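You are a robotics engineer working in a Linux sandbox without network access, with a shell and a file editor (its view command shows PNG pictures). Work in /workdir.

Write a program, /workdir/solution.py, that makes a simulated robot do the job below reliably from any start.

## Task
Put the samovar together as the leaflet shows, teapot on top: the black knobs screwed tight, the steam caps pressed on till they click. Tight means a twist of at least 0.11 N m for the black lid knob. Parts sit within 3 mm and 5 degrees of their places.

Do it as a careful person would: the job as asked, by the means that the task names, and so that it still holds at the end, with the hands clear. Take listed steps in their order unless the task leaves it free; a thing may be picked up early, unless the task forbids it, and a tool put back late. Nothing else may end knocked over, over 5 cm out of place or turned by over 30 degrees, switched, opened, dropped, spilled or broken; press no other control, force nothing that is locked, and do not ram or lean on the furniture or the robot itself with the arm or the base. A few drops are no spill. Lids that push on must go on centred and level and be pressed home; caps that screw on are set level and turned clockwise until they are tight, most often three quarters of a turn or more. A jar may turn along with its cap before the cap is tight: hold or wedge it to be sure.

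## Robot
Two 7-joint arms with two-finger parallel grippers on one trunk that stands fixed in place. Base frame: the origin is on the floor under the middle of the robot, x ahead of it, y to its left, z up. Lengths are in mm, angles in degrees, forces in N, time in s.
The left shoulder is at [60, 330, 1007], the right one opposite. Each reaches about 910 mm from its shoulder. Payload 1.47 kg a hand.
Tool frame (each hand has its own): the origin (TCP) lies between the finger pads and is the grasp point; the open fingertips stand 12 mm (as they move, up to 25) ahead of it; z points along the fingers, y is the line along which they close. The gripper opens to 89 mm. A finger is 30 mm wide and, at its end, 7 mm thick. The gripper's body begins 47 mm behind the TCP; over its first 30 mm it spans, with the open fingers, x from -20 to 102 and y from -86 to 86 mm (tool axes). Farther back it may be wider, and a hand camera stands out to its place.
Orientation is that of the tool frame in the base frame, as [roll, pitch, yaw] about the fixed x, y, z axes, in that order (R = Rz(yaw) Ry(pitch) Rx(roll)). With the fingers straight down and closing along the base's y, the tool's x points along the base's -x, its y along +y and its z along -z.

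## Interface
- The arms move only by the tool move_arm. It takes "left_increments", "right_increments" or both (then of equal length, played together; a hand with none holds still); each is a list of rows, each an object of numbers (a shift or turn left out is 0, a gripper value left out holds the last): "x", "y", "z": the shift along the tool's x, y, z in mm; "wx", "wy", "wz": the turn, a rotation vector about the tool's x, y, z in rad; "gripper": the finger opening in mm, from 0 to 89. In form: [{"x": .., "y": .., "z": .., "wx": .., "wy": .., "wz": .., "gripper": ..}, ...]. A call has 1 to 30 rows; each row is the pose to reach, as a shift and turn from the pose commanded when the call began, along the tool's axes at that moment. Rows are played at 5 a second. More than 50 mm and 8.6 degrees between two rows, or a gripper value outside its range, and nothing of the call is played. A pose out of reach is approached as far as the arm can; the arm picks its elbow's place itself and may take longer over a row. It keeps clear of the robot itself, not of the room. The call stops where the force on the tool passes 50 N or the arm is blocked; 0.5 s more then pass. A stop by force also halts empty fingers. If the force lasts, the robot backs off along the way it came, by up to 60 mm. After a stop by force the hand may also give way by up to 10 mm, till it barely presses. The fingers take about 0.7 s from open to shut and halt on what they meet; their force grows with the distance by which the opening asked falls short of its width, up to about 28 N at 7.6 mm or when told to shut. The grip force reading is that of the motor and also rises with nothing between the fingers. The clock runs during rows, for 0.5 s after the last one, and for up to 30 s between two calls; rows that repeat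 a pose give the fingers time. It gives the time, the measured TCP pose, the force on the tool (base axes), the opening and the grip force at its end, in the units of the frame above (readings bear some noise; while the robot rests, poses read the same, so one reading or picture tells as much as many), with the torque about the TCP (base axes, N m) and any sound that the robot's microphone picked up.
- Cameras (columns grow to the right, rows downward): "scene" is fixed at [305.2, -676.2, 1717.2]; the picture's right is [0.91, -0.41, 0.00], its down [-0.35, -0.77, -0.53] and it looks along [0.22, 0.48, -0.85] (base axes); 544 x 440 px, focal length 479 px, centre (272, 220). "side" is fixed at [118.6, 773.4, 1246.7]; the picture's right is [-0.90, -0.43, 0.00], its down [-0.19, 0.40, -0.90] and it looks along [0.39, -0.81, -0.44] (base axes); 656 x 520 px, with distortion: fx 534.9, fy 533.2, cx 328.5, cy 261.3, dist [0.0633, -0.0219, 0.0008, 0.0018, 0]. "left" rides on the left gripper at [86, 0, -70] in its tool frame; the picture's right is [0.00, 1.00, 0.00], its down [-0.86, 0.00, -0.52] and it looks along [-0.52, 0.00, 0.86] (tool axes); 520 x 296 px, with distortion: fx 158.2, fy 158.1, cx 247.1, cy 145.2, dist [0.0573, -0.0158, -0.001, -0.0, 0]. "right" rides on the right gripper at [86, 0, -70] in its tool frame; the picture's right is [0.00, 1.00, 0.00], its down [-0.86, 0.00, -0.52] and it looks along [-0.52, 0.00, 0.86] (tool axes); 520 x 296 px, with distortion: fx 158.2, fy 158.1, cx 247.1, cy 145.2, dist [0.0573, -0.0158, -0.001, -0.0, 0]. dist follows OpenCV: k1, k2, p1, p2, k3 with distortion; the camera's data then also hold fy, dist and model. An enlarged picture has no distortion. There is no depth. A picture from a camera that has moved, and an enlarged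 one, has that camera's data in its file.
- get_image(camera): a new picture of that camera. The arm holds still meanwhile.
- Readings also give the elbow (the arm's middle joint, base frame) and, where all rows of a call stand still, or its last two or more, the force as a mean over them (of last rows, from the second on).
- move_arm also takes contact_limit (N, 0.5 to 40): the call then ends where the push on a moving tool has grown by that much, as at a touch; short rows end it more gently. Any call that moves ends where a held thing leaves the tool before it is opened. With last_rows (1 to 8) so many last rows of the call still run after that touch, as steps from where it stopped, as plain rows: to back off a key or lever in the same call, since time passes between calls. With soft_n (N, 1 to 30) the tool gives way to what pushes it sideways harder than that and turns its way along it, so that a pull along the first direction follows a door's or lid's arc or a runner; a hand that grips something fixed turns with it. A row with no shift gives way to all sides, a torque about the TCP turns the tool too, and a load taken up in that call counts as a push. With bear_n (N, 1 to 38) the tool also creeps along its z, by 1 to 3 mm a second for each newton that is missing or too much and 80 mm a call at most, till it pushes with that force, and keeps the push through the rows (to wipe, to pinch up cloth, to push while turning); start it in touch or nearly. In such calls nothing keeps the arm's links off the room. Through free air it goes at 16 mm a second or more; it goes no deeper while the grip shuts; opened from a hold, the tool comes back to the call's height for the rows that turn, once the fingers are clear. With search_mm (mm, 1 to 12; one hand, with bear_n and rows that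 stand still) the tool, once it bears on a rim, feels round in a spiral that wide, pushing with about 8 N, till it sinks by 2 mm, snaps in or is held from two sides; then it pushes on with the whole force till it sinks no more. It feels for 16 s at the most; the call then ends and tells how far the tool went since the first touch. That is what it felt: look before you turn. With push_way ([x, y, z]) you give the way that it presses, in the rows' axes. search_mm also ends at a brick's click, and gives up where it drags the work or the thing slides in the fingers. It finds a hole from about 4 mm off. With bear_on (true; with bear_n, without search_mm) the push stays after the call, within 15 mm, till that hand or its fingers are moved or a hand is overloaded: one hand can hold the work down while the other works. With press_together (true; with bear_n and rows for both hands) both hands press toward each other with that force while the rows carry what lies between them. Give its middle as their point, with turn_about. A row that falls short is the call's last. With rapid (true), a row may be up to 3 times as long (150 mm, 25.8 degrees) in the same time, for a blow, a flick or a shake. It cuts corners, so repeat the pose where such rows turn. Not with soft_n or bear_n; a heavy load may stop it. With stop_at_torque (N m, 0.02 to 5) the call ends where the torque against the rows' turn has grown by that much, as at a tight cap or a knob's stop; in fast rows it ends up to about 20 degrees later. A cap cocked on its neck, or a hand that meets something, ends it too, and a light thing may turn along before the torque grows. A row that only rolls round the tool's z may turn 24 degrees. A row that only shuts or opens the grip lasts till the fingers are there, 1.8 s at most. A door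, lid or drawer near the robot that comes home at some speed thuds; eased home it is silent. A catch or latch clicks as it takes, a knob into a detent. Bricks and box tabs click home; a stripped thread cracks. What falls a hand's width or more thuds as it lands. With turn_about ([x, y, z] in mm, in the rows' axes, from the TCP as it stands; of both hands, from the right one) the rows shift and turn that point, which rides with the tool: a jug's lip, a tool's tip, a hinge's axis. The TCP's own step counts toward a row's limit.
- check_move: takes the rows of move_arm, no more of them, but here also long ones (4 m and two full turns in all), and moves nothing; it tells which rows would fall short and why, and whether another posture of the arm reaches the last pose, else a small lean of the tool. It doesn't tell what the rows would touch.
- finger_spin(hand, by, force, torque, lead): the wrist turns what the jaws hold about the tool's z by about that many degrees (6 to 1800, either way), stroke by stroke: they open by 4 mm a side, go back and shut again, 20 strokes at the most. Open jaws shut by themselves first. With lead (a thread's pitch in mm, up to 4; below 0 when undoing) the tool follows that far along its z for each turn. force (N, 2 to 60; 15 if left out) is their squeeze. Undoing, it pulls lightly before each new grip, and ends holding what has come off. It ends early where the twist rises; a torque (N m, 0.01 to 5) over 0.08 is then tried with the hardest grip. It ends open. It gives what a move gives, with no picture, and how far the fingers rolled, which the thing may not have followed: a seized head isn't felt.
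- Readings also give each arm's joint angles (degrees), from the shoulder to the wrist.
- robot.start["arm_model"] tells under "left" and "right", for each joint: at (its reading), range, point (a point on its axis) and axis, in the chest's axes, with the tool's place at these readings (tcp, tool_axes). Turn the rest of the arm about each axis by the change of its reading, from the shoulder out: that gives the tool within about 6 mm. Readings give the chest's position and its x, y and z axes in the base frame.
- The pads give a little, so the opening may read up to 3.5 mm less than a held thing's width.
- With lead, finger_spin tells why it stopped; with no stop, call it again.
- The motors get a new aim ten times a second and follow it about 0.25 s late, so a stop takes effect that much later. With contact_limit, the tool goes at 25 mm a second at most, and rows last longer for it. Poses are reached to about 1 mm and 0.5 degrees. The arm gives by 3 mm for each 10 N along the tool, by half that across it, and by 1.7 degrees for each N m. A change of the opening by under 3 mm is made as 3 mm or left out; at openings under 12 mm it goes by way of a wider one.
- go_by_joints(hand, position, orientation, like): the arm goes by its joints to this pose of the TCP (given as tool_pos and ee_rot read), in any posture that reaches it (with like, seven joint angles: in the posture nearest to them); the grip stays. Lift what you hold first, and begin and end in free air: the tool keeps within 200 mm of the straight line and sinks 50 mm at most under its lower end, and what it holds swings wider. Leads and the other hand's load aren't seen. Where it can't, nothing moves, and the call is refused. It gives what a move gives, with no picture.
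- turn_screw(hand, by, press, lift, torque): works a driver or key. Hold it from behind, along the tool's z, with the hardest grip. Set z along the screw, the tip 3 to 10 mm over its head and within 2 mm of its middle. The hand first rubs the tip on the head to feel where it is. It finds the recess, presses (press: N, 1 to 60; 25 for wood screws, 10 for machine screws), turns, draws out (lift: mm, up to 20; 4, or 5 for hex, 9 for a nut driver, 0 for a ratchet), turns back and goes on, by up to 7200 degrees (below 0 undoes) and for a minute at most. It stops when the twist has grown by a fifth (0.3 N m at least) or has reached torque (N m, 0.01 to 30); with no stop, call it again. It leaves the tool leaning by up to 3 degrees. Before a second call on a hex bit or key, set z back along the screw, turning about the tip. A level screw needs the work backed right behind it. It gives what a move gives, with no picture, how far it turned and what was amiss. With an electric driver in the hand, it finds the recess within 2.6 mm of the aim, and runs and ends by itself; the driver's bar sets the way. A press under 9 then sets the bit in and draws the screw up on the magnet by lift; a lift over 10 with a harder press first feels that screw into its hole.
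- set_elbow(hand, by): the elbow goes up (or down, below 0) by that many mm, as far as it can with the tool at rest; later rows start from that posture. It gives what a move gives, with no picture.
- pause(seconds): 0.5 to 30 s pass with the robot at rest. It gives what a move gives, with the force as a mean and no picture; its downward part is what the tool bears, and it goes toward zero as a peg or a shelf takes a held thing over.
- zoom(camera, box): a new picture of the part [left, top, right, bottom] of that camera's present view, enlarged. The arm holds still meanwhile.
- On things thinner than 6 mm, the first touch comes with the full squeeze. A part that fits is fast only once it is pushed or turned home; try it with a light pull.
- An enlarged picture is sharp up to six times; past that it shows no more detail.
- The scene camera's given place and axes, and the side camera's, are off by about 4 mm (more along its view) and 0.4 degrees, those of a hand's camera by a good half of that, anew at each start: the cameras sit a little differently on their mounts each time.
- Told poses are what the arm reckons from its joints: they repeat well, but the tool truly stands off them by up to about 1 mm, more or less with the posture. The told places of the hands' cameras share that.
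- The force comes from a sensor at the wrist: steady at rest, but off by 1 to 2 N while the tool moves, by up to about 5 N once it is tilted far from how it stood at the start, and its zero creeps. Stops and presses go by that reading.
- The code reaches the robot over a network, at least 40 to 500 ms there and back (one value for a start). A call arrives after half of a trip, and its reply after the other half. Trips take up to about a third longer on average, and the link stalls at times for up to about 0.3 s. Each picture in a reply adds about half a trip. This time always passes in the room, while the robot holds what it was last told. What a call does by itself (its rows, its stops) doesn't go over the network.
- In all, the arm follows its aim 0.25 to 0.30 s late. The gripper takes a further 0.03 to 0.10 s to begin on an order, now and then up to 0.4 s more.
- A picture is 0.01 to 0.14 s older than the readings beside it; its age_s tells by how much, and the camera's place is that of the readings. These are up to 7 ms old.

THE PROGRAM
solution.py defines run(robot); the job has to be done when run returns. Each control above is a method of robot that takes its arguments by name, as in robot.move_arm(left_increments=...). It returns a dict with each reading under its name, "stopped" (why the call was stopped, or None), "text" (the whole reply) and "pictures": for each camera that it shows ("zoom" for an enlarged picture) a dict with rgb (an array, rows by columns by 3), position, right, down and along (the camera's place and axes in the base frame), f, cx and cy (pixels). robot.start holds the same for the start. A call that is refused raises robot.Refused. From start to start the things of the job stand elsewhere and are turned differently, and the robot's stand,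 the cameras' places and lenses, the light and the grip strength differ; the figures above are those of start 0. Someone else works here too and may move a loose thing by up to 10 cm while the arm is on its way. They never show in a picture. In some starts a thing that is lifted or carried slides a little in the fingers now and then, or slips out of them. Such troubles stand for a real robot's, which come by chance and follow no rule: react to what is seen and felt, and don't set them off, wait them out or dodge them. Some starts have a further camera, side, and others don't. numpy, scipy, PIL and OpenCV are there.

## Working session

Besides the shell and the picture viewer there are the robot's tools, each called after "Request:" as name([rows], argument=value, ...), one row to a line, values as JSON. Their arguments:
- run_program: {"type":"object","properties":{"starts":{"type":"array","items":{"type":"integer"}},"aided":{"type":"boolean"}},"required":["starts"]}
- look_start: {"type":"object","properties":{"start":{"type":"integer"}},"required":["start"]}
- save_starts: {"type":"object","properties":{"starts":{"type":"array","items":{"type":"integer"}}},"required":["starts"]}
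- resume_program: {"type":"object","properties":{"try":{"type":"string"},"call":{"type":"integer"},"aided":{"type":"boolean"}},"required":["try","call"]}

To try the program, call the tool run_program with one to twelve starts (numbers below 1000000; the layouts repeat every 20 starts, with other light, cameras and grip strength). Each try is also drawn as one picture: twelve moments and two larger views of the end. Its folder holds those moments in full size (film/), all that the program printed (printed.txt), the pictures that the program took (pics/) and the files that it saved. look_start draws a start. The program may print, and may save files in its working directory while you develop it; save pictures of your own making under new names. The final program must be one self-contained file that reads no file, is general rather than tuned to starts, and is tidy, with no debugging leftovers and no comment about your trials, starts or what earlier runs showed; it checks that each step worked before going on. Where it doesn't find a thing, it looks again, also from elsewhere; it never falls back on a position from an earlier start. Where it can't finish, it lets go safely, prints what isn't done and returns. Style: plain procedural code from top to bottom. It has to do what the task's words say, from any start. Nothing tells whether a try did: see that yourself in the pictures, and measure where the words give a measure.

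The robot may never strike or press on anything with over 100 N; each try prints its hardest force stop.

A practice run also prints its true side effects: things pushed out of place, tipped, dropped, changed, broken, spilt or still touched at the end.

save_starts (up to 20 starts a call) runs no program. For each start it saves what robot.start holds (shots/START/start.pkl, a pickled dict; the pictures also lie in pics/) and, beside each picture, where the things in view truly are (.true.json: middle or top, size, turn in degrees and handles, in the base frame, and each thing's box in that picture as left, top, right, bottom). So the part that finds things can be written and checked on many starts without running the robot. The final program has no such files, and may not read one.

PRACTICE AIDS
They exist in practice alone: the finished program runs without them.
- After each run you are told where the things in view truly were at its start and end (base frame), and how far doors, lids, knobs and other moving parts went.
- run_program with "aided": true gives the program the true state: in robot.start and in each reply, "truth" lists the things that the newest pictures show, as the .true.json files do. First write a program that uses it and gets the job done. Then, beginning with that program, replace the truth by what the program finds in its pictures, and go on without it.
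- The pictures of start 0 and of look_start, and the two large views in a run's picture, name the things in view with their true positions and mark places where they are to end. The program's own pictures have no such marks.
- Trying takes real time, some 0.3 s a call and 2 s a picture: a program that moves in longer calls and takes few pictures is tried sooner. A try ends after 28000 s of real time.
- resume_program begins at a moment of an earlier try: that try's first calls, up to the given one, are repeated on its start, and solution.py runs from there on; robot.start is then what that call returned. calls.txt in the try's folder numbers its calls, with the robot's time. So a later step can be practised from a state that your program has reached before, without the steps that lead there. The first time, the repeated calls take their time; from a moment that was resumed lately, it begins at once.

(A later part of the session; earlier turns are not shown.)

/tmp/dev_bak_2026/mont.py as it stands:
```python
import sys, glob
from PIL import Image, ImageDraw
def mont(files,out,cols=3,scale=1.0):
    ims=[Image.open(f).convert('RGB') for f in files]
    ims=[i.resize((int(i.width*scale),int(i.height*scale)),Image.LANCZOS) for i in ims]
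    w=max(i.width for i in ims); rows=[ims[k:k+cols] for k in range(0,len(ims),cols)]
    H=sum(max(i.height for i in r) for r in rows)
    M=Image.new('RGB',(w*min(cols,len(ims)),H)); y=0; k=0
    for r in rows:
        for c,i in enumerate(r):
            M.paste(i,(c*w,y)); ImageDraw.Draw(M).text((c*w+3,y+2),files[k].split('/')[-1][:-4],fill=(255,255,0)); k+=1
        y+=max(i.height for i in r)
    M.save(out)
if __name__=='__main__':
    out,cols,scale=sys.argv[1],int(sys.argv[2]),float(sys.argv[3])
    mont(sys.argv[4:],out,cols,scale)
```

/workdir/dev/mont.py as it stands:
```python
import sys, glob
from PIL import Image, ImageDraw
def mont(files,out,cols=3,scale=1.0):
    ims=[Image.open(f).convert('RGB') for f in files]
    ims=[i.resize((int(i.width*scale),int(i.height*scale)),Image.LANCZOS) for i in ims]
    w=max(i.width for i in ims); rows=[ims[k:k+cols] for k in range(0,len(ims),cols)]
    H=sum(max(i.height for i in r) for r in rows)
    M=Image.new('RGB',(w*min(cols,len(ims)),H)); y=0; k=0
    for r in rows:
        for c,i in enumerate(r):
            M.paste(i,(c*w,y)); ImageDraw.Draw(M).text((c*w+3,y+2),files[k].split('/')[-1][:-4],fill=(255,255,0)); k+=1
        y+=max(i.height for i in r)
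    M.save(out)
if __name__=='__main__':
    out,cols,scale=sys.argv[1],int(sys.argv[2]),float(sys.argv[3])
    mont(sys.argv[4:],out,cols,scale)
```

Request:
run_program(starts=[62,64,65,67,68,69,70,71,72,73,74,75])

```text
start 62: the program ran to its end; ended at 932 s after 436 calls; force stops 0; side effects: none; picture: runs/023_start62/film.png
truly, at the start (base frame, mm): ash pan middle [510.0, -173.0, 749.0], turned -81.0 degrees; samovar tap plug middle [444.0, -397.0, 769.0], turned -26.0 degrees; copper fire tube middle [313.0, 331.0, 812.0], turned -76.0 degrees; charcoal basket middle [681.0, 127.0, 796.0], turned 132.0 degrees; brass samovar lid middle [507.0, 252.0, 755.0], turned 17.0 degrees; brass teapot crown middle [488.0, 516.0, 765.0], turned -90.0 degrees; green teapot middle [337.0, -267.0, 771.0], turned 0.0 degrees; tea strainer middle [500.0, -328.0, 762.0], turned -82.0 degrees; green teapot lid middle [282.0, -32.0, 755.0], turned -87.0 degrees; black lid knob middle [283.0, 188.0, 753.0], turned -175.0 degrees; black lid knob middle [356.0, 434.0, 753.0], turned 7.0 degrees; copper steam cap middle [395.0, 234.0, 748.0], turned 43.0 degrees; copper steam cap middle [664.0, 315.0, 748.0], turned 50.0 degrees; brass samovar boiler middle [458.0, 40.0, 827.0], turned -90.0 degrees; samovar leaflet middle [694.0, -290.0, 873.0], turned -90.0 degrees
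truly, at the end (base frame, mm): ash pan middle [496.0, 6.0, 762.0], turned -90.0 degrees; samovar tap plug middle [387.0, 40.0, 845.0], turned -89.0 degrees; copper fire tube middle [495.0, 41.0, 882.0], turned -54.0 degrees; charcoal basket middle [495.0, 40.0, 911.0], turned 151.0 degrees; brass samovar lid middle [495.0, 41.0, 923.0], turned -88.0 degrees; brass teapot crown middle [495.0, 40.0, 963.0], turned 118.0 degrees; green teapot middle [495.0, 40.0, 1005.0], turned -89.0 degrees; tea strainer middle [495.0, 41.0, 1025.0], turned -28.0 degrees; green teapot lid middle [495.0, 41.0, 1055.0], turned -41.0 degrees; black lid knob middle [497.0, -7.0, 933.0], turned 143.0 degrees; black lid knob middle [493.0, 89.0, 933.0], turned 95.0 degrees; copper steam cap middle [543.0, 43.0, 927.0], turned 38.0 degrees; copper steam cap middle [447.0, 39.0, 927.0], turned -148.0 degrees; foil-wrapped kebab middle [285.0, -850.0, 755.0], turned -6.0 degrees
Done: the samovar is put together.

start 64: the program ran to its end; ended at 997 s after 475 calls; force stops 0; side effects: none; picture: runs/023_start64/film.png
truly, at the start (base frame, mm): ash pan middle [549.0, -111.0, 749.0], turned -62.0 degrees; samovar tap plug middle [317.0, 36.0, 769.0], turned 50.0 degrees; copper fire tube middle [604.0, 305.0, 812.0], turned -66.0 degrees; charcoal basket middle [604.0, 226.0, 796.0], turned 1.0 degrees; brass samovar lid middle [395.0, 288.0, 755.0], turned 93.0 degrees; brass teapot crown middle [486.0, 505.0, 765.0], turned -2.0 degrees; green teapot middle [502.0, -341.0, 771.0], turned -153.0 degrees; tea strainer middle [328.0, -178.0, 762.0], turned 160.0 degrees; green teapot lid middle [689.0, 116.0, 755.0], turned -114.0 degrees; black lid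 knob middle [573.0, 405.0, 753.0], turned 10.0 degrees; black lid knob middle [297.0, -82.0, 753.0], turned -18.0 degrees; copper steam cap middle [326.0, 434.0, 748.0], turned 135.0 degrees; copper steam cap middle [341.0, 145.0, 748.0], turned 19.0 degrees; brass samovar boiler middle [508.0, 90.0, 827.0], turned -90.0 degrees; samovar leaflet middle [731.0, -274.0, 873.0], turned -91.0 degrees
truly, at the end (base frame, mm): ash pan middle [546.0, 55.0, 762.0], turned -90.0 degrees; samovar tap plug middle [437.0, 90.0, 845.0], turned 90.0 degrees; copper fire tube middle [545.0, 90.0, 882.0], turned -66.0 degrees; charcoal basket middle [546.0, 90.0, 911.0], turned -13.0 degrees; brass samovar lid middle [546.0, 90.0, 923.0], turned 90.0 degrees; brass teapot crown middle [545.0, 90.0, 963.0], turned -6.0 degrees; green teapot middle [545.0, 91.0, 1005.0], turned -101.0 degrees; tea strainer middle [545.0, 90.0, 1025.0], turned 165.0 degrees; green teapot lid middle [546.0, 90.0, 1055.0], turned 14.0 degrees; black lid knob middle [546.0, 42.0, 933.0], turned -80.0 degrees; black lid knob middle [546.0, 138.0, 933.0], turned 46.0 degrees; copper steam cap middle [594.0, 90.0, 927.0], turned 112.0 degrees; copper steam cap middle [498.0, 90.0, 927.0], turned -150.0 degrees; foil-wrapped kebab middle [335.0, -800.0, 755.0], turned -6.0 degrees
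Trouble with the ash pan: stopped in row 2 (right hand): the arm was blocked (forearm on something outside)
Done: the samovar is put together.

start 65: the program ran to its end; ended at 1041 s after 482 calls; force stops 0; side effects: none; picture: runs/023_start65/film.png
truly, at the start (base frame, mm): ash pan middle [560.0, -260.0, 749.0], turned -96.0 degrees; samovar tap plug middle [356.0, 137.0, 769.0], turned 40.0 degrees; copper fire tube middle [546.0, 332.0, 812.0], turned -97.0 degrees; charcoal basket middle [350.0, 330.0, 796.0], turned -82.0 degrees; brass samovar lid middle [507.0, 205.0, 755.0], turned -115.0 degrees; brass teapot crown middle [524.0, 500.0, 765.0], turned -177.0 degrees; green teapot middle [411.0, -321.0, 771.0], turned -87.0 degrees; tea strainer middle [541.0, -391.0, 762.0], turned -65.0 degrees; green teapot lid middle [320.0, -284.0, 755.0], turned 0.0 degrees; black lid knob middle [362.0, -66.0, 753.0], turned -2.0 degrees; black lid knob middle [425.0, 410.0, 753.0], turned -79.0 degrees; copper steam cap middle [313.0, 278.0, 748.0], turned 54.0 degrees; copper steam cap middle [304.0, 385.0, 748.0], turned 11.0 degrees; brass samovar boiler middle [508.0, -10.0, 827.0], turned -90.0 degrees; samovar leaflet middle [722.0, -341.0, 873.0], turned -87.0 degrees
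truly, at the end (base frame, mm): ash pan middle [545.0, -44.0, 762.0], turned -90.0 degrees; samovar tap plug middle [437.0, -10.0, 845.0], turned -90.0 degrees; copper fire tube middle [546.0, -10.0, 883.0], turned -164.0 degrees; charcoal basket middle [546.0, -9.0, 911.0], turned 117.0 degrees; brass samovar lid middle [546.0, -10.0, 923.0], turned -90.0 degrees; brass teapot crown middle [545.0, -9.0, 963.0], turned -171.0 degrees; green teapot middle [545.0, -9.0, 1005.0], turned -89.0 degrees; tea strainer middle [546.0, -9.0, 1025.0], turned -56.0 degrees; green teapot lid middle [545.0, -10.0, 1055.0], turned 154.0 degrees; black lid knob middle [547.0, -58.0, 933.0], turned -169.0 degrees; black lid knob middle [546.0, 38.0, 933.0], turned 17.0 degrees; copper steam cap middle [594.0, -9.0, 927.0], turned -169.0 degrees; copper steam cap middle [498.0, -10.0, 927.0], turned -176.0 degrees; foil-wrapped kebab middle [335.0, -900.0, 755.0], turned -6.0 degrees
Trouble with the ash pan: it is not where it was
Done: the samovar is put together.

start 67: the program ran to its end; ended at 1610 s after 800 calls; force stops 0; side effects: none; picture: runs/023_start67/film.png
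truly, at the start (base frame, mm): ash pan middle [420.0, -353.0, 749.0], turned 92.0 degrees; samovar tap plug middle [345.0, -197.0, 769.0], turned 115.0 degrees; copper fire tube middle [629.0, 64.0, 812.0], turned -144.0 degrees; charcoal basket middle [522.0, 168.0, 796.0], turned 101.0 degrees; brass samovar lid middle [276.0, 212.0, 755.0], turned 158.0 degrees; brass teapot crown middle [396.0, 378.0, 765.0], turned -37.0 degrees; green teapot middle [303.0, -376.0, 771.0], turned 94.0 degrees; tea strainer middle [239.0, -235.0, 762.0], turned 58.0 degrees; green teapot lid middle [476.0, -174.0, 755.0], turned 87.0 degrees; black lid knob middle [402.0, 149.0, 753.0], turned 145.0 degrees; black lid knob middle [219.0, -43.0, 753.0], turned 101.0 degrees; copper steam cap middle [212.0, 357.0, 748.0], turned -174.0 degrees; copper steam cap middle [306.0, 325.0, 748.0], turned 111.0 degrees; brass samovar boiler middle [408.0, -10.0, 827.0], turned -90.0 degrees; samovar leaflet middle [639.0, -340.0, 873.0], turned -91.0 degrees
truly, at the end (base frame, mm): ash pan middle [445.0, -43.0, 762.0], turned -90.0 degrees; samovar tap plug middle [337.0, -9.0, 845.0], turned -90.0 degrees; copper fire tube middle [445.0, -9.0, 882.0], turned -142.0 degrees; charcoal basket middle [445.0, -9.0, 911.0], turned 108.0 degrees; brass samovar lid middle [445.0, -9.0, 923.0], turned 91.0 degrees; brass teapot crown middle [446.0, -8.0, 963.0], turned -40.0 degrees; green teapot middle [444.0, -8.0, 1009.0], turned -114.0 degrees; tea strainer middle [239.0, -235.0, 762.0], turned 58.0 degrees; green teapot lid middle [356.0, -214.0, 755.0], turned -152.0 degrees; black lid knob middle [445.0, 39.0, 933.0], turned 170.0 degrees; black lid knob middle [446.0, -57.0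, 933.0], turned -29.0 degrees; copper steam cap middle [397.0, -10.0, 927.0], turned -21.0 degrees; copper steam cap middle [493.0, -9.0, 927.0], turned 107.0 degrees; foil-wrapped kebab middle [235.0, -900.0, 755.0], turned -6.0 degrees
Trouble with the ash pan: stopped in row 3 (right hand): the held thing left the tool
Trouble with the teapot: stopped in row 3 (right hand): the held thing left the tool
Trouble with the teapot: stopped in row 13 (right hand): the held thing left the tool
Trouble with the teapot: it is not where it was
Trouble with the teapot: it is not where it was
Trouble with the teapot: it is not where it was
Trouble with the teapot: it is not where it was
Trouble with the teapot: it is not where it was
Not done: teapot, tea strainer, teapot lid

start 68: the program ran to its end; ended at 955 s after 492 calls; force stops 0; side effects: none; picture: runs/023_start68/film.png
truly, at the start (base frame, mm): ash pan middle [571.0, -236.0, 749.0], turned -87.0 degrees; samovar tap plug middle [307.0, -52.0, 769.0], turned 48.0 degrees; copper fire tube middle [528.0, 425.0, 812.0], turned -60.0 degrees; charcoal basket middle [766.0, 243.0, 796.0], turned -88.0 degrees; brass samovar lid middle [466.0, 198.0, 755.0], turned 153.0 degrees; brass teapot crown middle [412.0, 416.0, 765.0], turned -125.0 degrees; green teapot middle [409.0, -371.0, 771.0], turned 8.0 degrees; tea strainer middle [561.0, -369.0, 762.0], turned -24.0 degrees; green teapot lid middle [417.0, -177.0, 755.0], turned -80.0 degrees; black lid knob middle [427.0, -286.0, 753.0], turned -85.0 degrees; black lid knob middle [621.0, 251.0, 753.0], turned 123.0 degrees; copper steam cap middle [348.0, 312.0, 748.0], turned 26.0 degrees; copper steam cap middle [302.0,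 337.0, 748.0], turned -34.0 degrees; brass samovar boiler middle [508.0, -10.0, 827.0], turned -90.0 degrees
truly, at the end (base frame, mm): ash pan middle [545.0, -44.0, 762.0], turned -90.0 degrees; samovar tap plug middle [437.0, -10.0, 845.0], turned -90.0 degrees; copper fire tube middle [545.0, -10.0, 883.0], turned -126.0 degrees; charcoal basket middle [545.0, -10.0, 911.0], turned -81.0 degrees; brass samovar lid middle [546.0, -10.0, 923.0], turned 90.0 degrees; brass teapot crown middle [546.0, -10.0, 963.0], turned 119.0 degrees; green teapot middle [545.0, -9.0, 1005.0], turned -89.0 degrees; tea strainer middle [546.0, -10.0, 1025.0], turned 1.0 degrees; green teapot lid middle [546.0, -10.0, 1055.0], turned -131.0 degrees; black lid knob middle [546.0, -58.0, 933.0], turned 158.0 degrees; black lid knob middle [546.0, 38.0, 933.0], turned -148.0 degrees; copper steam cap middle [594.0, -10.0, 927.0], turned -71.0 degrees; copper steam cap middle [498.0, -10.0, 927.0], turned 153.0 degrees; foil-wrapped kebab middle [335.0, -900.0, 755.0], turned -6.0 degrees
Trouble with the charcoal basket: stopped in row 3 (left hand): the held thing left the tool
Done: the samovar is put together.

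start 69: the program ran to its end; ended at 959 s after 488 calls; force stops 0; side effects: none; picture: runs/023_start69/film.png
truly, at the start (base frame, mm): ash pan middle [376.0, -136.0, 749.0], turned 104.0 degrees; samovar tap plug middle [642.0, -379.0, 769.0], turned 168.0 degrees; copper fire tube middle [694.0, 168.0, 812.0], turned -66.0 degrees; charcoal basket middle [793.0, -11.0, 796.0], turned -149.0 degrees; brass samovar lid middle [454.0, 118.0, 755.0], turned -93.0 degrees; brass teapot crown middle [531.0, 358.0, 765.0], turned 175.0 degrees; green teapot middle [518.0, -351.0, 771.0], turned -134.0 degrees; tea strainer middle [606.0, -591.0, 762.0], turned 13.0 degrees; green teapot lid middle [383.0, -360.0, 755.0], turned -71.0 degrees; black lid knob middle [419.0, 271.0, 753.0], turned 169.0 degrees; black lid knob middle [756.0, -91.0, 753.0], turned -148.0 degrees; copper steam cap middle [552.0, 184.0, 748.0], turned 120.0 degrees; copper steam cap middle [652.0, 267.0, 748.0], turned -153.0 degrees; brass samovar boiler middle [558.0, -110.0, 827.0], turned -90.0 degrees
truly, at the end (base frame, mm): ash pan middle [595.0, -145.0, 762.0], turned -90.0 degrees; samovar tap plug middle [487.0, -110.0, 845.0], turned 89.0 degrees; copper fire tube middle [595.0, -110.0, 883.0], turned -104.0 degrees; charcoal basket middle [595.0, -110.0, 911.0], turned 145.0 degrees; brass samovar lid middle [595.0, -110.0, 923.0], turned 89.0 degrees; brass teapot crown middle [594.0, -110.0, 963.0], turned 55.0 degrees; green teapot middle [594.0, -110.0, 1005.0], turned -90.0 degrees; tea strainer middle [594.0, -110.0, 1025.0], turned 31.0 degrees; green teapot lid middle [594.0, -110.0, 1055.0], turned -177.0 degrees; black lid knob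 middle [596.0, -62.0, 933.0], turned -92.0 degrees; black lid knob middle [594.0, -158.0, 933.0], turned -114.0 degrees; copper steam cap middle [547.0, -109.0, 927.0], turned 174.0 degrees; copper steam cap middle [643.0, -111.0, 927.0], turned 174.0 degrees
Trouble with the steam cap: stopped in row 20 (left hand): the held thing left the tool
Done: the samovar is put together.

start 70: the program ran to its end; ended at 1342 s after 585 calls; force stops 0; side effects: none; picture: runs/023_start70/film.png
truly, at the start (base frame, mm): ash pan middle [498.0, -351.0, 749.0], turned -76.0 degrees; samovar tap plug middle [258.0, -134.0, 769.0], turned -92.0 degrees; copper fire tube middle [313.0, 287.0, 812.0], turned -29.0 degrees; charcoal basket middle [295.0, 147.0, 796.0], turned -86.0 degrees; brass samovar lid middle [420.0, 120.0, 755.0], turned -90.0 degrees; brass teapot crown middle [555.0, 344.0, 765.0], turned -156.0 degrees; green teapot middle [332.0, -417.0, 771.0], turned 27.0 degrees; tea strainer middle [508.0, -505.0, 762.0], turned 32.0 degrees; green teapot lid middle [423.0, -214.0, 755.0], turned 66.0 degrees; black lid knob middle [454.0, 220.0, 753.0], turned -111.0 degrees; black lid knob middle [576.0, 194.0, 753.0], turned 98.0 degrees; copper steam cap middle [323.0, 207.0, 748.0], turned -80.0 degrees; copper steam cap middle [317.0, 23.0, 748.0], turned 126.0 degrees; brass samovar boiler middle [458.0, -60.0, 827.0], turned -90.0 degrees; samovar leaflet middle [692.0, -277.0, 873.0], turned -91.0 degrees
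truly, at the end (base frame, mm): ash pan middle [495.0, -94.0, 762.0], turned -90.0 degrees; samovar tap plug middle [387.0, -60.0, 845.0], turned -90.0 degrees; copper fire tube middle [496.0, -59.0, 883.0], turned 103.0 degrees; charcoal basket middle [496.0, -59.0, 911.0], turned 30.0 degrees; brass samovar lid middle [496.0, -59.0, 923.0], turned -88.0 degrees; brass teapot crown middle [496.0, -60.0, 963.0], turned 63.0 degrees; green teapot middle [496.0, -59.0, 1005.0], turned -90.0 degrees; tea strainer middle [496.0, -59.0, 1025.0], turned 131.0 degrees; green teapot lid middle [497.0, -59.0, 1055.0], turned 86.0 degrees; black lid knob middle [494.0, -11.0, 933.0], turned -10.0 degrees; black lid knob middle [498.0, -107.0, 933.0], turned 18.0 degrees; copper steam cap middle [448.0, -61.0, 927.0], turned 134.0 degrees; copper steam cap middle [544.0, -57.0, 927.0], turned 118.0 degrees
Trouble with the ash pan: it is not where it was
Trouble with the samovar lid: stopped in row 4 (left hand): the held thing left the tool
Trouble with the teapot lid: stopped in row 3 (right hand): the held thing left the tool
Done: the samovar is put together.

start 71: the program ran to its end; ended at 1050 s after 494 calls; force stops 0; side effects: none; picture: runs/023_start71/film.png
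truly, at the start (base frame, mm): ash pan middle [383.0, -258.0, 749.0], turned -124.0 degrees; samovar tap plug middle [254.0, -2.0, 769.0], turned 126.0 degrees; copper fire tube middle [422.0, 276.0, 812.0], turned -88.0 degrees; charcoal basket middle [212.0, 149.0, 796.0], turned -51.0 degrees; brass samovar lid middle [300.0, 409.0, 755.0], turned 115.0 degrees; brass teapot crown middle [623.0, 84.0, 765.0], turned -53.0 degrees; green teapot middle [355.0, -444.0, 771.0], turned -75.0 degrees; tea strainer middle [477.0, -526.0, 762.0], turned 0.0 degrees; green teapot lid middle [611.0, -105.0, 755.0], turned 141.0 degrees; black lid knob middle [322.0, 226.0, 753.0], turned -153.0 degrees; black lid knob middle [391.0, 199.0, 753.0], turned -54.0 degrees; copper steam cap middle [214.0, -152.0, 748.0], turned -51.0 degrees; copper steam cap middle [530.0, 130.0, 748.0], turned 77.0 degrees; brass samovar boiler middle [408.0, -60.0, 827.0], turned -90.0 degrees
truly, at the end (base frame, mm): ash pan middle [445.0, -95.0, 762.0], turned -90.0 degrees; samovar tap plug middle [337.0, -60.0, 845.0], turned 91.0 degrees; copper fire tube middle [446.0, -60.0, 883.0], turned -95.0 degrees; charcoal basket middle [446.0, -60.0, 911.0], turned -137.0 degrees; brass samovar lid middle [446.0, -61.0, 923.0], turned 91.0 degrees; brass teapot crown middle [446.0, -60.0, 963.0], turned -61.0 degrees; green teapot middle [446.0, -60.0, 1005.0], turned -90.0 degrees; tea strainer middle [446.0, -60.0, 1025.0], turned 83.0 degrees; green teapot lid middle [446.0, -60.0, 1055.0], turned -158.0 degrees; black lid knob middle [446.0, -109.0, 933.0], turned 22.0 degrees; black lid knob middle [445.0, -13.0, 933.0], turned 70.0 degrees; copper steam cap middle [494.0, -60.0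, 927.0], turned -2.0 degrees; copper steam cap middle [398.0, -61.0, 927.0], turned -96.0 degrees
Done: the samovar is put together.

start 72: the program ran to its end; ended at 1142 s after 542 calls; force stops 0; side effects: none; picture: runs/023_start72/film.png
truly, at the start (base frame, mm): ash pan middle [429.0, -241.0, 749.0], turned -93.0 degrees; samovar tap plug middle [499.0, -239.0, 769.0], turned 57.0 degrees; copper fire tube middle [294.0, 354.0, 812.0], turned 78.0 degrees; charcoal basket middle [282.0, 435.0, 796.0], turned -122.0 degrees; brass samovar lid middle [421.0, 245.0, 755.0], turned -88.0 degrees; brass teapot crown middle [625.0, 110.0, 765.0], turned -113.0 degrees; green teapot middle [319.0, -288.0, 771.0], turned -94.0 degrees; tea strainer middle [475.0, -452.0, 762.0], turned 90.0 degrees; green teapot lid middle [242.0, -11.0, 755.0], turned -124.0 degrees; black lid knob middle [499.0, 123.0, 753.0], turned -13.0 degrees; black lid knob middle [282.0, 291.0, 753.0], turned -100.0 degrees; copper steam cap middle [280.0, 148.0, 748.0], turned 70.0 degrees; copper steam cap middle [335.0, 127.0, 748.0], turned -12.0 degrees; brass samovar boiler middle [408.0, -10.0, 827.0], turned -90.0 degrees; samovar leaflet middle [638.0, -339.0, 873.0], turned -88.0 degrees
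truly, at the end (base frame, mm): ash pan middle [445.0, -45.0, 762.0], turned -90.0 degrees; samovar tap plug middle [337.0, -10.0, 845.0], turned -90.0 degrees; copper fire tube middle [445.0, -10.0, 883.0], turned 79.0 degrees; charcoal basket middle [445.0, -10.0, 911.0], turned -84.0 degrees; brass samovar lid middle [446.0, -9.0, 923.0], turned -88.0 degrees; brass teapot crown middle [446.0, -10.0, 963.0], turned -103.0 degrees; green teapot middle [447.0, -10.0, 1005.0], turned -89.0 degrees; tea strainer middle [446.0, -11.0, 1025.0], turned 177.0 degrees; green teapot lid middle [446.0, -10.0, 1055.0], turned -82.0 degrees; black lid knob middle [444.0, 39.0, 933.0], turned 59.0 degrees; black lid knob middle [447.0, -57.0, 933.0], turned -173.0 degrees; copper steam cap middle [398.0, -11.0, 927.0], turned -71.0 degrees; copper steam cap middle [494.0, -8.0, 927.0], turned -18.0 degrees; foil-wrapped kebab middle [235.0, -900.0, 755.0], turned -6.0 degrees
Done: the samovar is put together.

start 73: the program ran to its end; ended at 1190 s after 519 calls; force stops 0; side effects: none; picture: runs/023_start73/film.png
truly, at the start (base frame, mm): ash pan middle [583.0, -144.0, 749.0], turned 86.0 degrees; samovar tap plug middle [394.0, 167.0, 769.0], turned 162.0 degrees; copper fire tube middle [788.0, 40.0, 812.0], turned 157.0 degrees; charcoal basket middle [730.0, 116.0, 796.0], turned -15.0 degrees; brass samovar lid middle [457.0, 335.0, 755.0], turned -79.0 degrees; brass teapot crown middle [787.0, 333.0, 765.0], turned -112.0 degrees; green teapot middle [449.0, -248.0, 771.0], turned 167.0 degrees; tea strainer middle [559.0, -368.0, 762.0], turned 34.0 degrees; green teapot lid middle [375.0, 1.0, 755.0], turned 162.0 degrees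; black lid knob middle [442.0, -160.0, 753.0], turned -9.0 degrees; black lid knob middle [364.0, -118.0, 753.0], turned 132.0 degrees; copper steam cap middle [453.0, 199.0, 748.0], turned -113.0 degrees; copper steam cap middle [710.0, 167.0, 748.0], turned 80.0 degrees; brass samovar boiler middle [558.0, 40.0, 827.0], turned -90.0 degrees
truly, at the end (base frame, mm): ash pan middle [595.0, 6.0, 762.0], turned -90.0 degrees; samovar tap plug middle [487.0, 40.0, 845.0], turned -90.0 degrees; copper fire tube middle [595.0, 40.0, 883.0], turned 173.0 degrees; charcoal basket middle [594.0, 40.0, 911.0], turned -54.0 degrees; brass samovar lid middle [594.0, 41.0, 923.0], turned -90.0 degrees; brass teapot crown middle [594.0, 41.0, 963.0], turned 163.0 degrees; green teapot middle [594.0, 41.0, 1005.0], turned -90.0 degrees; tea strainer middle [594.0, 41.0, 1025.0], turned 64.0 degrees; green teapot lid middle [594.0, 40.0, 1055.0], turned 113.0 degrees; black lid knob middle [594.0, 89.0, 933.0], turned 40.0 degrees; black lid knob middle [594.0, -7.0, 933.0], turned -156.0 degrees; copper steam cap middle [546.0, 40.0, 927.0], turned 78.0 degrees; copper steam cap middle [642.0, 41.0, 927.0], turned 151.0 degrees; foil-wrapped kebab middle [385.0, -850.0, 755.0], turned -6.0 degrees
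Trouble with the charcoal basket: stopped in row 3 (left hand): the held thing left the tool
Trouble with the tea strainer: stopped in row 3 (right hand): the held thing left the tool
Done: the samovar is put together.

start 74: the program ran to its end; ended at 1035 s after 475 calls; force stops 0; side effects: none; picture: runs/023_start74/film.png
truly, at the start (base frame, mm): ash pan middle [559.0, -353.0, 749.0], turned -172.0 degrees; samovar tap plug middle [398.0, -85.0, 769.0], turned 47.0 degrees; copper fire tube middle [724.0, -55.0, 812.0], turned 125.0 degrees; charcoal basket middle [555.0, 406.0, 796.0], turned -87.0 degrees; brass samovar lid middle [499.0, 160.0, 755.0], turned -178.0 degrees; brass teapot crown middle [651.0, 148.0, 765.0], turned 66.0 degrees; green teapot middle [414.0, -384.0, 771.0], turned -84.0 degrees; tea strainer middle [516.0, -444.0, 762.0], turned -91.0 degrees; green teapot lid middle [626.0, -256.0, 755.0], turned -93.0 degrees; black lid knob middle [383.0, 173.0, 753.0], turned -155.0 degrees; black lid knob middle [353.0, 318.0, 753.0], turned -108.0 degrees; copper steam cap middle [619.0, 350.0, 748.0], turned 94.0 degrees; copper steam cap middle [423.0, 349.0, 748.0], turned -124.0 degrees; brass samovar boiler middle [558.0, -60.0, 827.0], turned -90.0 degrees
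truly, at the end (base frame, mm): ash pan middle [595.0, -94.0, 762.0], turned -90.0 degrees; samovar tap plug middle [487.0, -60.0, 845.0], turned -90.0 degrees; copper fire tube middle [596.0, -59.0, 883.0], turned 106.0 degrees; charcoal basket middle [595.0, -60.0, 911.0], turned -163.0 degrees; brass samovar lid middle [596.0, -60.0, 923.0], turned 90.0 degrees; brass teapot crown middle [596.0, -60.0, 963.0], turned 36.0 degrees; green teapot middle [596.0, -60.0, 1005.0], turned -90.0 degrees; tea strainer middle [596.0, -60.0, 1025.0], turned -76.0 degrees; green teapot lid middle [596.0, -59.0, 1055.0], turned -74.0 degrees; black lid knob middle [596.0, -108.0, 933.0], turned -163.0 degrees; black lid knob middle [596.0, -12.0, 933.0], turned -6.0 degrees; copper steam cap middle [548.0, -60.0, 927.0], turned -89.0 degrees; copper steam cap middle [644.0, -59.0, 927.0], turned 142.0 degrees
Done: the samovar is put together.

start 75: the program ran to its end; ended at 1048 s after 523 calls; force stops 0; side effects: none; picture: runs/023_start75/film.png
truly, at the start (base frame, mm): ash pan middle [498.0, -316.0, 749.0], turned -109.0 degrees; samovar tap plug middle [269.0, -116.0, 769.0], turned 3.0 degrees; copper fire tube middle [356.0, 289.0, 812.0], turned 133.0 degrees; charcoal basket middle [298.0, 82.0, 796.0], turned 98.0 degrees; brass samovar lid middle [635.0, 142.0, 755.0], turned 155.0 degrees; brass teapot crown middle [550.0, 303.0, 765.0], turned -23.0 degrees; green teapot middle [340.0, -312.0, 771.0], turned -160.0 degrees; tea strainer middle [509.0, -479.0, 762.0], turned -30.0 degrees; green teapot lid middle [412.0, -540.0, 755.0], turned 60.0 degrees; black lid knob middle [296.0, 354.0, 753.0], turned 78.0 degrees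; black lid knob middle [424.0, 260.0, 753.0], turned -135.0 degrees; copper steam cap middle [393.0, 86.0, 748.0], turned 117.0 degrees; copper steam cap middle [427.0, 387.0, 748.0], turned -54.0 degrees; brass samovar boiler middle [458.0, -60.0, 827.0], turned -90.0 degrees
truly, at the end (base frame, mm): ash pan middle [495.0, -95.0, 762.0], turned -90.0 degrees; samovar tap plug middle [387.0, -60.0, 845.0], turned -91.0 degrees; copper fire tube middle [496.0, -60.0, 882.0], turned -92.0 degrees; charcoal basket middle [496.0, -60.0, 911.0], turned 106.0 degrees; brass samovar lid middle [496.0, -60.0, 923.0], turned 90.0 degrees; brass teapot crown middle [496.0, -60.0, 963.0], turned -27.0 degrees; green teapot middle [496.0, -59.0, 1005.0], turned -89.0 degrees; tea strainer middle [496.0, -60.0, 1025.0], turned 53.0 degrees; green teapot lid middle [497.0, -61.0, 1055.0], turned 150.0 degrees; black lid knob middle [496.0, -12.0, 933.0], turned 172.0 degrees; black lid knob middle [496.0, -108.0, 933.0], turned 70.0 degrees; copper steam cap middle [544.0, -60.0, 927.0], turned 110.0 degrees; copper steam cap middle [448.0, -60.0, 927.0], turned 126.0 degrees
Done: the samovar is put together.
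```

```bash
cd /workdir && ls runs/023_start64 | grep -v "fit[0-9]\|state_"; grep -n "blocked" -B14 -A14 runs/023_start64/log.txt | cut -c1-220 | sed -n 1,40p; grep -n "STEP teapot f" -A40 runs/023_start64/log.txt | grep -v "   #" | cut -c1-170
```

```text
calls.txt
film
film.png
joints.pkl
log.txt
pics
printed.txt
solution.py
views.pkl
33-    #77 t199 move_arm right n5 {'contact_limit': 4} p[435.2, 90.1, 875.7] F[0.0, 0.0, -0.2] T[0.01, -0.03, -0.01] o35.7 g27.3 stopped in row 5 (right hand): touch 
34-  fit8 #80 seen_pose plug share 0.79 d[-0.57  0.17  0.96 -0.03 -0.3   0.76] -> [436.2 90.2 815.9 | az 90.7 lean 0.3]
35-  == state 1 at call 80
36-STEP pan relay  right [547.4 -106.5 768.4 | az -62.0 lean 12.0] [544.5 -74.3 768.4 | az -90.0 lean 12.0] [   5.   27.   52.  100.  -26.   64. -114.] real 296
37-  fit9 #85 locate pan share 0.84 d[-0.78 -0.46  0.12  0.    0.    0.19] -> [548.6 -110.7 739.5 | az -61.8 lean 0.0]
38-    #87 t223 move_arm right n2 {'contact_limit': 3} p[546.6, -106.4, 768.1] F[0.4, -0.5, 0.3] T[0.06, 0.01, -0.01] o66.1 g0.1  
39-  fit10 #90 check_hold pan share 0.82 d[ 0.04 -0.25  0.19 -0.27 -0.08 -0.07] -> [549.0 -111.1 784.4 | az -61.9 lean 0.2]
40-  fit11 #92 check_hold pan share 0.76 d[ 0.09  0.06 -0.09  0.   -0.1   0.01] -> [544.2 -78.4 784.2 | az -90.0 lean 0.3]
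41-    #94 t232 move_arm right n5 {'contact_limit': 2} p[544.9, -73.6, 768.3] F[-0.5, 0.1, 0.5] T[-0.05, -0.13, -0.01] o50.8 g27.8 stopped in row 5 (right hand): touch 
42-STEP pan final  right [545.0 -143.1 767.2 | az 90.1 lean 62.0] [544.6 -9.2 780.4 | az 90.0 lean 62.0] [-11.  28.  37. 116.  -8.  37. 118.] real 319
43-  fit12 #99 locate pan share 0.79 d[ 0.11  0.61  0.14  0.    0.   -0.06] -> [545.0 -77.7 739.5 | az -90.0 lean 0.0]
44-    #101 t247 move_arm right n2 {'contact_limit': 3} p[545.1, -142.5, 767.6] F[1.3, 1.3, 0.4] T[-0.16, 0.06, 0.17] o31.9 g0.1  {'the right forearm leant on something, up to 7 N': ''}
45-  fit13 #104 check_hold pan share 0.85 d[ 0.04 -0.44  0.82 -0.29  0.13 -0.08] -> [544.7 -77.9 785.2 | az -90.2 lean 0.4]
46-    #105 t252 move_arm right n3 {} p[550.3, -110.3, 790.4] F[1.0, 1.4, -0.3] T[-0.21, 0.06, 0.14] o16.8 g27.8  {'the right forearm leant on something, up to 39 N': '', 'hardest press of base, trunk or arm so far': '39
47:    #106 t253 move_arm right n2 {} p[551.0, -109.7, 790.2] F[1.2, 1.3, -0.7] T[-0.16, 0.08, 0.16] o16.8 g27.9 stopped in row 2 (right hand): the arm was blocked (forearm on something outside) {'the right forearm leant
48:Trouble with the ash pan: stopped in row 2 (right hand): the arm was blocked (forearm on something outside)
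49-  recover #106
50-    #107 t255 pause right n0 {'seconds': 1} p[551.1, -109.7, 790.2] F[1.4, 1.44, -0.43] T[-0.22, 0.07, 0.15] o16.8 g27.5  {'the right forearm leant on something, up to 6 N': '', 'hardest press of base, trunk or arm so
51-    #108 t256 move_arm right n3 {} p[544.6, -144.1, 810.8] F[1.5, 1.6, -0.6] T[-0.18, 0.09, 0.21] o16.8 g27.8  {'the right forearm leant on something, up to 6 N': '', 'hardest press of base, trunk or arm so far': '54 
52-  fit14 #109 check_hold pan share 0.86 d[-0.01 -0.05  0.02 -0.09 -0.01  0.01] -> [544.4 -79.7 783.6 | az -89.9 lean 0.3]
53-    #110 t258 move_arm right n2 {} p[545.1, -141.8, 781.4] F[1.8, 1.6, 0.1] T[-0.29, 0.1, 0.25] o16.8 g28.2  {'hardest press of base, trunk or arm so far': '54 N', 'stops so far': 1}
54-    #111 t260 move_arm right n5 {'contact_limit': 2} p[545.4, -141.6, 767.3] F[1.8, 1.9, 0.3] T[-0.19, 0.06, 0.21] o16.8 g27.3 stopped in row 5 (right hand): touch {'hardest press of base, trunk or arm so far': '54 N'
55-    #112 t261 move_arm right n1 {} p[545.2, -142.6, 767.1] F[1.7, 1.8, 0.23] T[-0.16, 0.1, 0.25] o24.1 g0.1  {'hardest press of base, trunk or arm so far': '54 N', 'stops so far': 1}
56-    #113 t262 move_arm right n3 {} p[544.7, -183.0, 789.0] F[1.1, 1.5, 0.5] T[-0.18, 0.07, 0.16] o24.1 g0.1  {'hardest press of base, trunk or arm so far': '54 N', 'stops so far': 1}
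57-    #114 t267 move_arm right n20 {} p[340.5, -600.3, 1072.3] F[-0.8, 0.2, 0.3] T[-0.04, -0.14, -0.02] o24.1 g0.0  {'hardest press of base, trunk or arm so far': '54 N', 'stops so far': 1}
58-    #115 t269 move_arm right n3 {} p[304.1, -621.4, 1099.5] F[-0.3, -0.7, 0.4] T[0.1, -0.06, -0.01] o24.1 g0.0  {'hardest press of base, trunk or arm so far': '54 N', 'stops so far': 1}
59-    #116 t272 go_by_joints right n0 {'hand': 'right', 'position': [304.1, -621.4, 1099.5], 'orientation': [-179.79999999999998, -0.09999999999999377, -50.300000000000004], 'like': [-50, -25, 0, 115, 0, 88, 0]} p[304.0
60-    #117 t276 move_arm left n15 {} p[351.3, 256.2, 1079.8] F[-0.3, -0.6, -0.2] T[0.11, -0.03, 0.03] o88.7 g0.0  {'hardest press of base, trunk or arm so far': '54 N', 'stops so far': 1}
61-    #119 t280 move_arm left n11 {} p[650.7, 249.4, 1079.1] F[-0.5, -0.7, -0.3] T[0.12, -0.05, 0.05] o88.7 g0.1  {'hardest press of base, trunk or arm so far': '54 N', 'stops so far': 1}
62-    #121 t284 move_arm left n11 {} p[579.0, 518.5, 1079.7] F[-0.2, -0.5, -0.5] T[0.1, -0.02, 0.02] o88.7 g0.0  {'hardest press of base, trunk or arm so far': '54 N', 'stops so far': 1}
374:STEP teapot final  right [501.9 -341.1 818.6 | az -48.7 lean 16.0] [546.2 90.5 1052.6 | az 15.1 lean 16.0] [-30. -20. -16. 114.  -5.  85.   6.] real 1045
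378-  fit70 #421 locate teapot share 0.73 d[-0.62  0.55 -0.09  0.    0.   -0.09] -> [501.0 -340.3 739.3 | az 26.2 lean 0.0]
383-  fit71 #426 check_hold teapot share 0.74 d[-0.52  0.46 -0.28  0.47  0.46  0.33] -> [500.1 -340.0 784.3 | az 26.6 lean 0.6]
386-  fit72 #429 sight teapot share 0.84 d[-0.11 -0.18  0.03  0.    0.    0.  ] -> [545.8 90.3 982.4 | az 0.0 lean 0.0]
387-  fit73 #430 check_hold teapot share 0.71 d[ 1.67  0.29  0.74  0.15 -1.34  0.73] -> [546.8 90.3 1003.3 | az 91.0 lean 1.4]
392-  fit74 #435 seen_pose teapot share 0.68 d[ 0.32  0.34  0.27  0.1  -0.73  0.45] -> [546.1 90.6 973.7 | az 90.6 lean 0.7]
393-  == state 11 at call 435
394-STEP strainer final  left [329.1 -175.1 799.1 | az -94.0 lean 8.0] [546.0 93.4 1062.1 | az -89.4 lean 8.0] [-44. -19.  -5. 114.  -2.  85.   2.] real 1074
400-  fit75 #441 locate strainer share 0.80 d[-0.49 -0.35 -0.06  0.    0.    0.  ] -> [328.4 -178.2 739.3 | az -94.0 lean 0.0]
405-  fit76 #446 check_hold strainer share 0.86 d[-0.14 -0.18  0.09 -0.01  0.15  0.13] -> [328.0 -178.8 783.9 | az -93.9 lean 0.2]
408-  fit77 #449 sight strainer share 0.64 d[-0.82  0.28 -0.01  0.    0.    0.  ] -> [545.3 90.9 1028.4 | az 0.0 lean 0.0]
409-  fit78 #450 check_hold strainer share 0.89 d[-0.02  0.02 -0.02 -0.    0.06  0.05] -> [546.1 90.4 1051.5 | az -89.4 lean 0.2]
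414-  fit79 #455 seen_pose strainer share 0.97 d[ 0.02 -0.57  0.28  0.22 -0.01 -0.  ] -> [545.3 90.3 1002.7 | az -89.4 lean 0.2]
```

```bash
cd /workdir && grep -n "STEP teapot f" -A200 runs/023_start67/log.txt | sed -n 1,60p | cut -c1-200
```

```text
181:STEP teapot final  right [305.2 -376.1 817.2 | az -11.4 lean 8.0] [444.0 -9.4 1051.2 | az 166.1 lean 8.0] [-37. -19. -10. 114.  -4.  85.   3.] real 1092
182-  fit91 #465 locate teapot share 0.81 d[-0.18  0.05  0.41  0.    0.    0.07] -> [302.5 -375.5 739.8 | az -86.4 lean 0.0]
183-    #467 t923 move_arm right n2 {'contact_limit': 3} p[305.0, -375.7, 817.7] F[-0.8, -0.3, 0.7] T[0.05, -0.13, 0.0] o70.8 g0.1  
184-    #469 t926 move_arm right n3 {} p[305.2, -375.5, 862.1] F[-0.7, -0.3, 0.7] T[0.04, -0.12, 0.0] o0.0 g16.5 stopped in row 3 (right hand): the held thing left the tool 
185-Trouble with the teapot: stopped in row 3 (right hand): the held thing left the tool
186-  recover #469
187-    #470 t928 pause right n0 {'seconds': 1} p[305.2, -375.5, 862.1] F[-0.88, -0.29, 0.7] T[0.05, -0.13, 0.0] o0.0 g15.8  
188-    #471 t928 move_arm right n1 {'contact_limit': 12} p[305.2, -375.5, 862.1] F[-0.8, -0.1, 0.8] T[0.02, -0.13, 0.01] o0.0 g15.6  
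189-  look_for teapot 8 True [308.1 -375.4 739.4 | az -89.7 lean 0.0] L0 2s
190-  look_for teapot 2 True [307.2 -375.1 739.4 | az -89.7 lean 0.0] L0 2s
191-  stock93 #493 missing []
192:STEP teapot final  right [309.5 -376.4 817.2 | az -29.7 lean 8.0] [444.2 -8.7 1051.2 | az 151.1 lean 8.0] [-13. -30.  12. 149.  -4.  72. -38.] real 1151
193-  fit94 #495 locate teapot share 0.82 d[0.22 0.16 0.3  0.   0.   0.12] -> [307.4 -375.0 739.7 | az -89.6 lean 0.0]
194-    #497 t982 move_arm right n2 {'contact_limit': 3} p[309.9, -376.3, 817.4] F[-0.5, -0.3, 1.0] T[0.04, -0.09, -0.01] o70.8 g0.1  
195-  fit95 #500 check_hold teapot share 0.84 d[-0.25  0.28  0.15  0.12  0.08  0.43] -> [306.8 -374.6 785.0 | az -89.2 lean 0.2]
196-    #502 t994 move_arm right n13 {} p[443.5, -8.6, 1080.4] F[-0.6, -0.3, 0.6] T[0.06, -0.08, 0.02] o0.0 g22.7 stopped in row 13 (right hand): the held thing left the tool 
197-Trouble with the teapot: stopped in row 13 (right hand): the held thing left the tool
198-  recover #502
199-    #503 t996 pause right n0 {'seconds': 1} p[443.4, -8.4, 1080.8] F[-0.46, -0.32, 0.63] T[0.05, -0.02, 0.02] o0.0 g23.5  
200-  look_for teapot 8 True NONE 0s
201-  stock96 #523 missing ['teapot']
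202-  look_for teapot 16 True NONE 0s
203-  stock97 #540 missing ['teapot']
204-  look_for teapot 24 True NONE 0s
205-  stock98 #558 missing ['teapot']
206:STEP teapot final seated right [309.5 -376.4 817.2 | az -29.7 lean 8.0] [444.2 -8.7 1051.2 | az 151.1 lean 8.0] [ -5. -62.  25. 147.  -7.  87.  80.] real 1265
207-  fit99 #561 locate teapot share 0.31 d[-0.64 -0.46  0.77  0.47 -0.53 -0.  ] -> [445.9 -10.5 974.1 | az 91.1 lean 0.7]
208-Trouble with the teapot: it is not where it was
209-  recover #561
210-    #562 t1115 pause right n0 {'seconds': 1} p[442.2, -7.4, 1080.0] F[-0.56, -0.82, 1.04] T[0.16, -0.06, 0.04] o70.8 g0.0  
211-  look_for teapot 8 True NONE 0s
212-  stock100 #582 missing ['teapot']
213-  look_for teapot 16 True NONE 0s
214-  stock101 #599 missing ['teapot']
215-    #610 t1210 go_by_joints left n0 {'hand': 'left', 'position': [304.3, 621.2, 1099.1], 'orientation': [-179.9, 0.0, 49.99999999999999], 'like': [-50, -25, 0, 115, 0, 88, 0]} p[304.4, 620.7, 1098
216-  look_for teapot 24 True NONE 1s
217-  stock102 #618 missing ['teapot']
218:STEP teapot final seated right [309.5 -376.4 817.2 | az -29.7 lean 8.0] [444.2 -8.7 1051.2 | az 151.1 lean 8.0] [  1. -60.  22. 147. -11.  88.  84.] real 1350
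219-  fit103 #621 locate teapot share 0.36 d[-0.62 -1.26  1.28 -0.92  0.27 -0.59] -> [445.9 -11.3 974.6 | az 90.5 lean 1.0]
220-Trouble with the teapot: it is not where it was
221-  recover #621
222-    #622 t1238 pause right n0 {'seconds': 1} p[442.2, -7.8, 1079.9] F[-0.19, -0.61, 1.4] T[0.13, -0.03, 0.03] o70.8 g0.1  
223-  look_for teapot 8 True NONE 0s
224-  stock104 #641 missing ['teapot']
225-  look_for teapot 16 True NONE 0s
226-  stock105 #658 missing ['teapot']
227-  look_for teapot 24 True NONE 0s
228-  stock106 #676 missing ['teapot']
229:STEP teapot final seated right [309.5 -376.4 817.2 | az -29.7 lean 8.0] [444.2 -8.7 1051.2 | az 151.1 lean 8.0] [  6. -58.  20. 147. -14.  89.  88.] real 1428
230-  fit107 #679 locate teapot share 0.36 d[-1.17 -0.88  1.57 -0.83  0.67 -1.21] -> [445.4 -10.9 974.9 | az 89.8 lean 1.1]
231-Trouble with the teapot: it is not where it was
232-  recover #679
233-    #680 t1358 pause right n0 {'seconds': 1} p[442.5, -8.4, 1080.8] F[-0.08, -0.85, 1.6] T[0.15, 0.02, 0.03] o70.8 g0.0  
234-  look_for teapot 8 True NONE 0s
235-  stock108 #699 missing ['teapot']
236-  look_for teapot 16 True NONE 0s
237-  stock109 #716 missing ['teapot']
238-  look_for teapot 24 True NONE 0s
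239-  stock110 #734 missing ['teapot']
240:STEP teapot final seated right [309.5 -376.4 817.2 | az -29.7 lean 8.0] [444.2 -8.7 1051.2 | az 151.1 lean 8.0] [  9. -57.  18. 146. -15.  90.  90.] real 1511
```

```bash
cd /workdir && grep -o "^ *#[0-9]* t[0-9]* [a-z_]* [a-z]* .* p\[[^]]*\].*leant[^']*" runs/*/log.txt | sed 's/F\[.*{.the/ /; s/runs.//; s/.log.txt//' | cut -c1-170 | head -40; sed -n 414,440p runs/023_start64/log.txt | sed "s/{'hardest.*//" | cut -c1-200
```

```text
020_start46:    #111 t279 move_arm right n1 {} p[545.0, -59.7, 780.7]   right forearm leant on something, up to 5 N
020_start46:    #112 t280 move_arm right n3 {} p[545.3, -100.9, 801.3]   right forearm leant on something, up to 5 N
023_start64:    #101 t247 move_arm right n2 {'contact_limit': 3} p[545.1, -142.5, 767.6]   right forearm leant on something, up to 7 N
023_start64:    #105 t252 move_arm right n3 {} p[550.3, -110.3, 790.4]   right forearm leant on something, up to 39 N
023_start64:    #106 t253 move_arm right n2 {} p[551.0, -109.7, 790.2]   right forearm leant on something, up to 55 N
023_start64:    #107 t255 pause right n0 {'seconds': 1} p[551.1, -109.7, 790.2]   right forearm leant on something, up to 6 N
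023_start64:    #108 t256 move_arm right n3 {} p[544.6, -144.1, 810.8]   right forearm leant on something, up to 6 N
  fit79 #455 seen_pose strainer share 0.97 d[ 0.02 -0.57  0.28  0.22 -0.01 -0.  ] -> [545.3 90.3 1002.7 | az -89.4 lean 0.2]
  == state 12 at call 455
STEP teapot lid final  left [688.9 120.7 783.3 | az 83.0 lean 24.0] [542.3 88.5 1083.3 | az -149.4 lean 24.0] [  2.  10.  23.  84.   3.  83. -65.] real 1118
    #456 t958 move_arm left n20 {} p[660.9, 120.8, 1043.6] F[-0.1, -1.2, -1.1] T[0.12, 0.01, 0.02] o31.6 g0.1  
    #457 t961 move_arm left n13 {} p[689.8, 129.3, 813.9] F[0.2, -1.3, -1.0] T[0.12, 0.04, 0.0] o31.6 g0.1  
  fit80 #458 locate teapot lid share 0.86 d[-0.08 -0.5  -0.36  0.    0.    0.  ] -> [688.4 116.8 739.0 | az 83.0 lean 0.0]
    #459 t963 move_arm left n3 {} p[690.2, 128.4, 802.5] F[0.0, -1.3, -1.0] T[0.11, 0.02, 0.01] o31.6 g0.1  
    #460 t965 move_arm left n2 {'contact_limit': 3} p[688.4, 120.2, 782.6] F[0.1, -1.2, -0.8] T[0.11, 0.03, 0.01] o31.6 g0.1  
    #461 t966 move_arm left n1 {} p[688.7, 119.3, 783.0] F[0.04, -1.35, -0.86] T[0.15, 0.02, 0.01] o15.9 g27.5  
    #462 t968 move_arm left n3 {} p[688.4, 120.2, 827.8] F[0.1, -1.3, -1.3] T[0.12, 0.03, 0.01] o15.9 g28.3  
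  fit81 #463 check_hold teapot lid share 0.82 d[-0.24 -1.45  0.47  0.01  0.21  0.26] -> [687.9 116.3 784.3 | az 83.3 lean 0.3]
    #464 t974 move_arm left n20 {} p[644.9, 106.8, 1118.8] F[0.2, -1.0, -1.7] T[0.1, 0.04, 0.03] o15.9 g27.5  
    #465 t979 move_arm left n20 {} p[559.0, 90.4, 1119.2] F[0.3, -0.6, -1.6] T[0.12, 0.02, 0.06] o15.9 g28.4  
    #466 t981 move_arm left n6 {} p[542.3, 89.0, 1105.1] F[0.1, -0.5, -1.6] T[0.11, -0.02, 0.05] o15.9 g27.7  
  fit82 #467 sight teapot lid share 0.67 d[ 0.38  0.08 -0.02  0.    0.    0.  ] -> [545.7 90.4 1037.4 | az 0.0 lean 0.0]
  fit83 #468 check_hold teapot lid share 0.85 d[-0.14 -0.08 -0.07 -0.18  0.37 -0.04] -> [545.6 91.2 1061.5 | az -149.4 lean 0.2]
    #469 t984 move_arm left n3 {} p[542.1, 87.8, 1092.9] F[0.1, -0.4, -1.6] T[0.09, 0.0, 0.05] o15.9 g28.0  
    #470 t985 move_arm left n2 {'contact_limit': 4} p[542.3, 88.5, 1083.0] F[0.0, -0.3, -1.0] T[0.09, -0.01, 0.04] o15.9 g28.1 stopped in row 2 (left hand): touch 
    #471 t987 move_arm left n1 {} p[542.4, 88.4, 1083.0] F[0.17, -0.44, -1.01] T[0.1, 0.01, 0.05] o22.9 g0.1  
    #472 t989 move_arm left n3 {} p[525.5, 78.3, 1125.6] F[0.1, -0.5, -1.4] T[0.11, -0.02, 0.05] o22.9 g0.1  
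  fit84 #473 seen_pose teapot lid share 0.80 d[ 0.11  0.09  0.23 -0.06  0.07 -0.  ] -> [545.8 90.5 1039.6 | az -149.4 lean 0.1]
    #474 t994 move_arm left n20 {} p[445.1, 514.4, 1107.2] F[0.3, -0.6, -1.0] T[0.11, 0.06, 0.03] o22.9 g0.1  
    #475 t997 move_arm left n10 {} p[305.0, 622.0, 1099.3] F[0.4, -0.9, -1.2] T[0.13, 0.08, 0.02] o22.9 g0.0  
Done: the samovar is put together.
real 1163
```

```bash
cd /workdir && python dev/mont.py pics/m.png 3 0.9 runs/023_start67/fit099.jpg runs/023_start67/fit103.jpg runs/023_start64/fit077.jpg runs/023_start64/fit079.jpg runs/023_start64/fit082.jpg runs/023_start64/fit084.jpg; cat runs/023_start64/printed.txt | tail -5 | cut -c1-300
```

```text
Trouble with the ash pan: stopped in row 2 (right hand): the arm was blocked (forearm on something outside)
Done: the samovar is put together.
```

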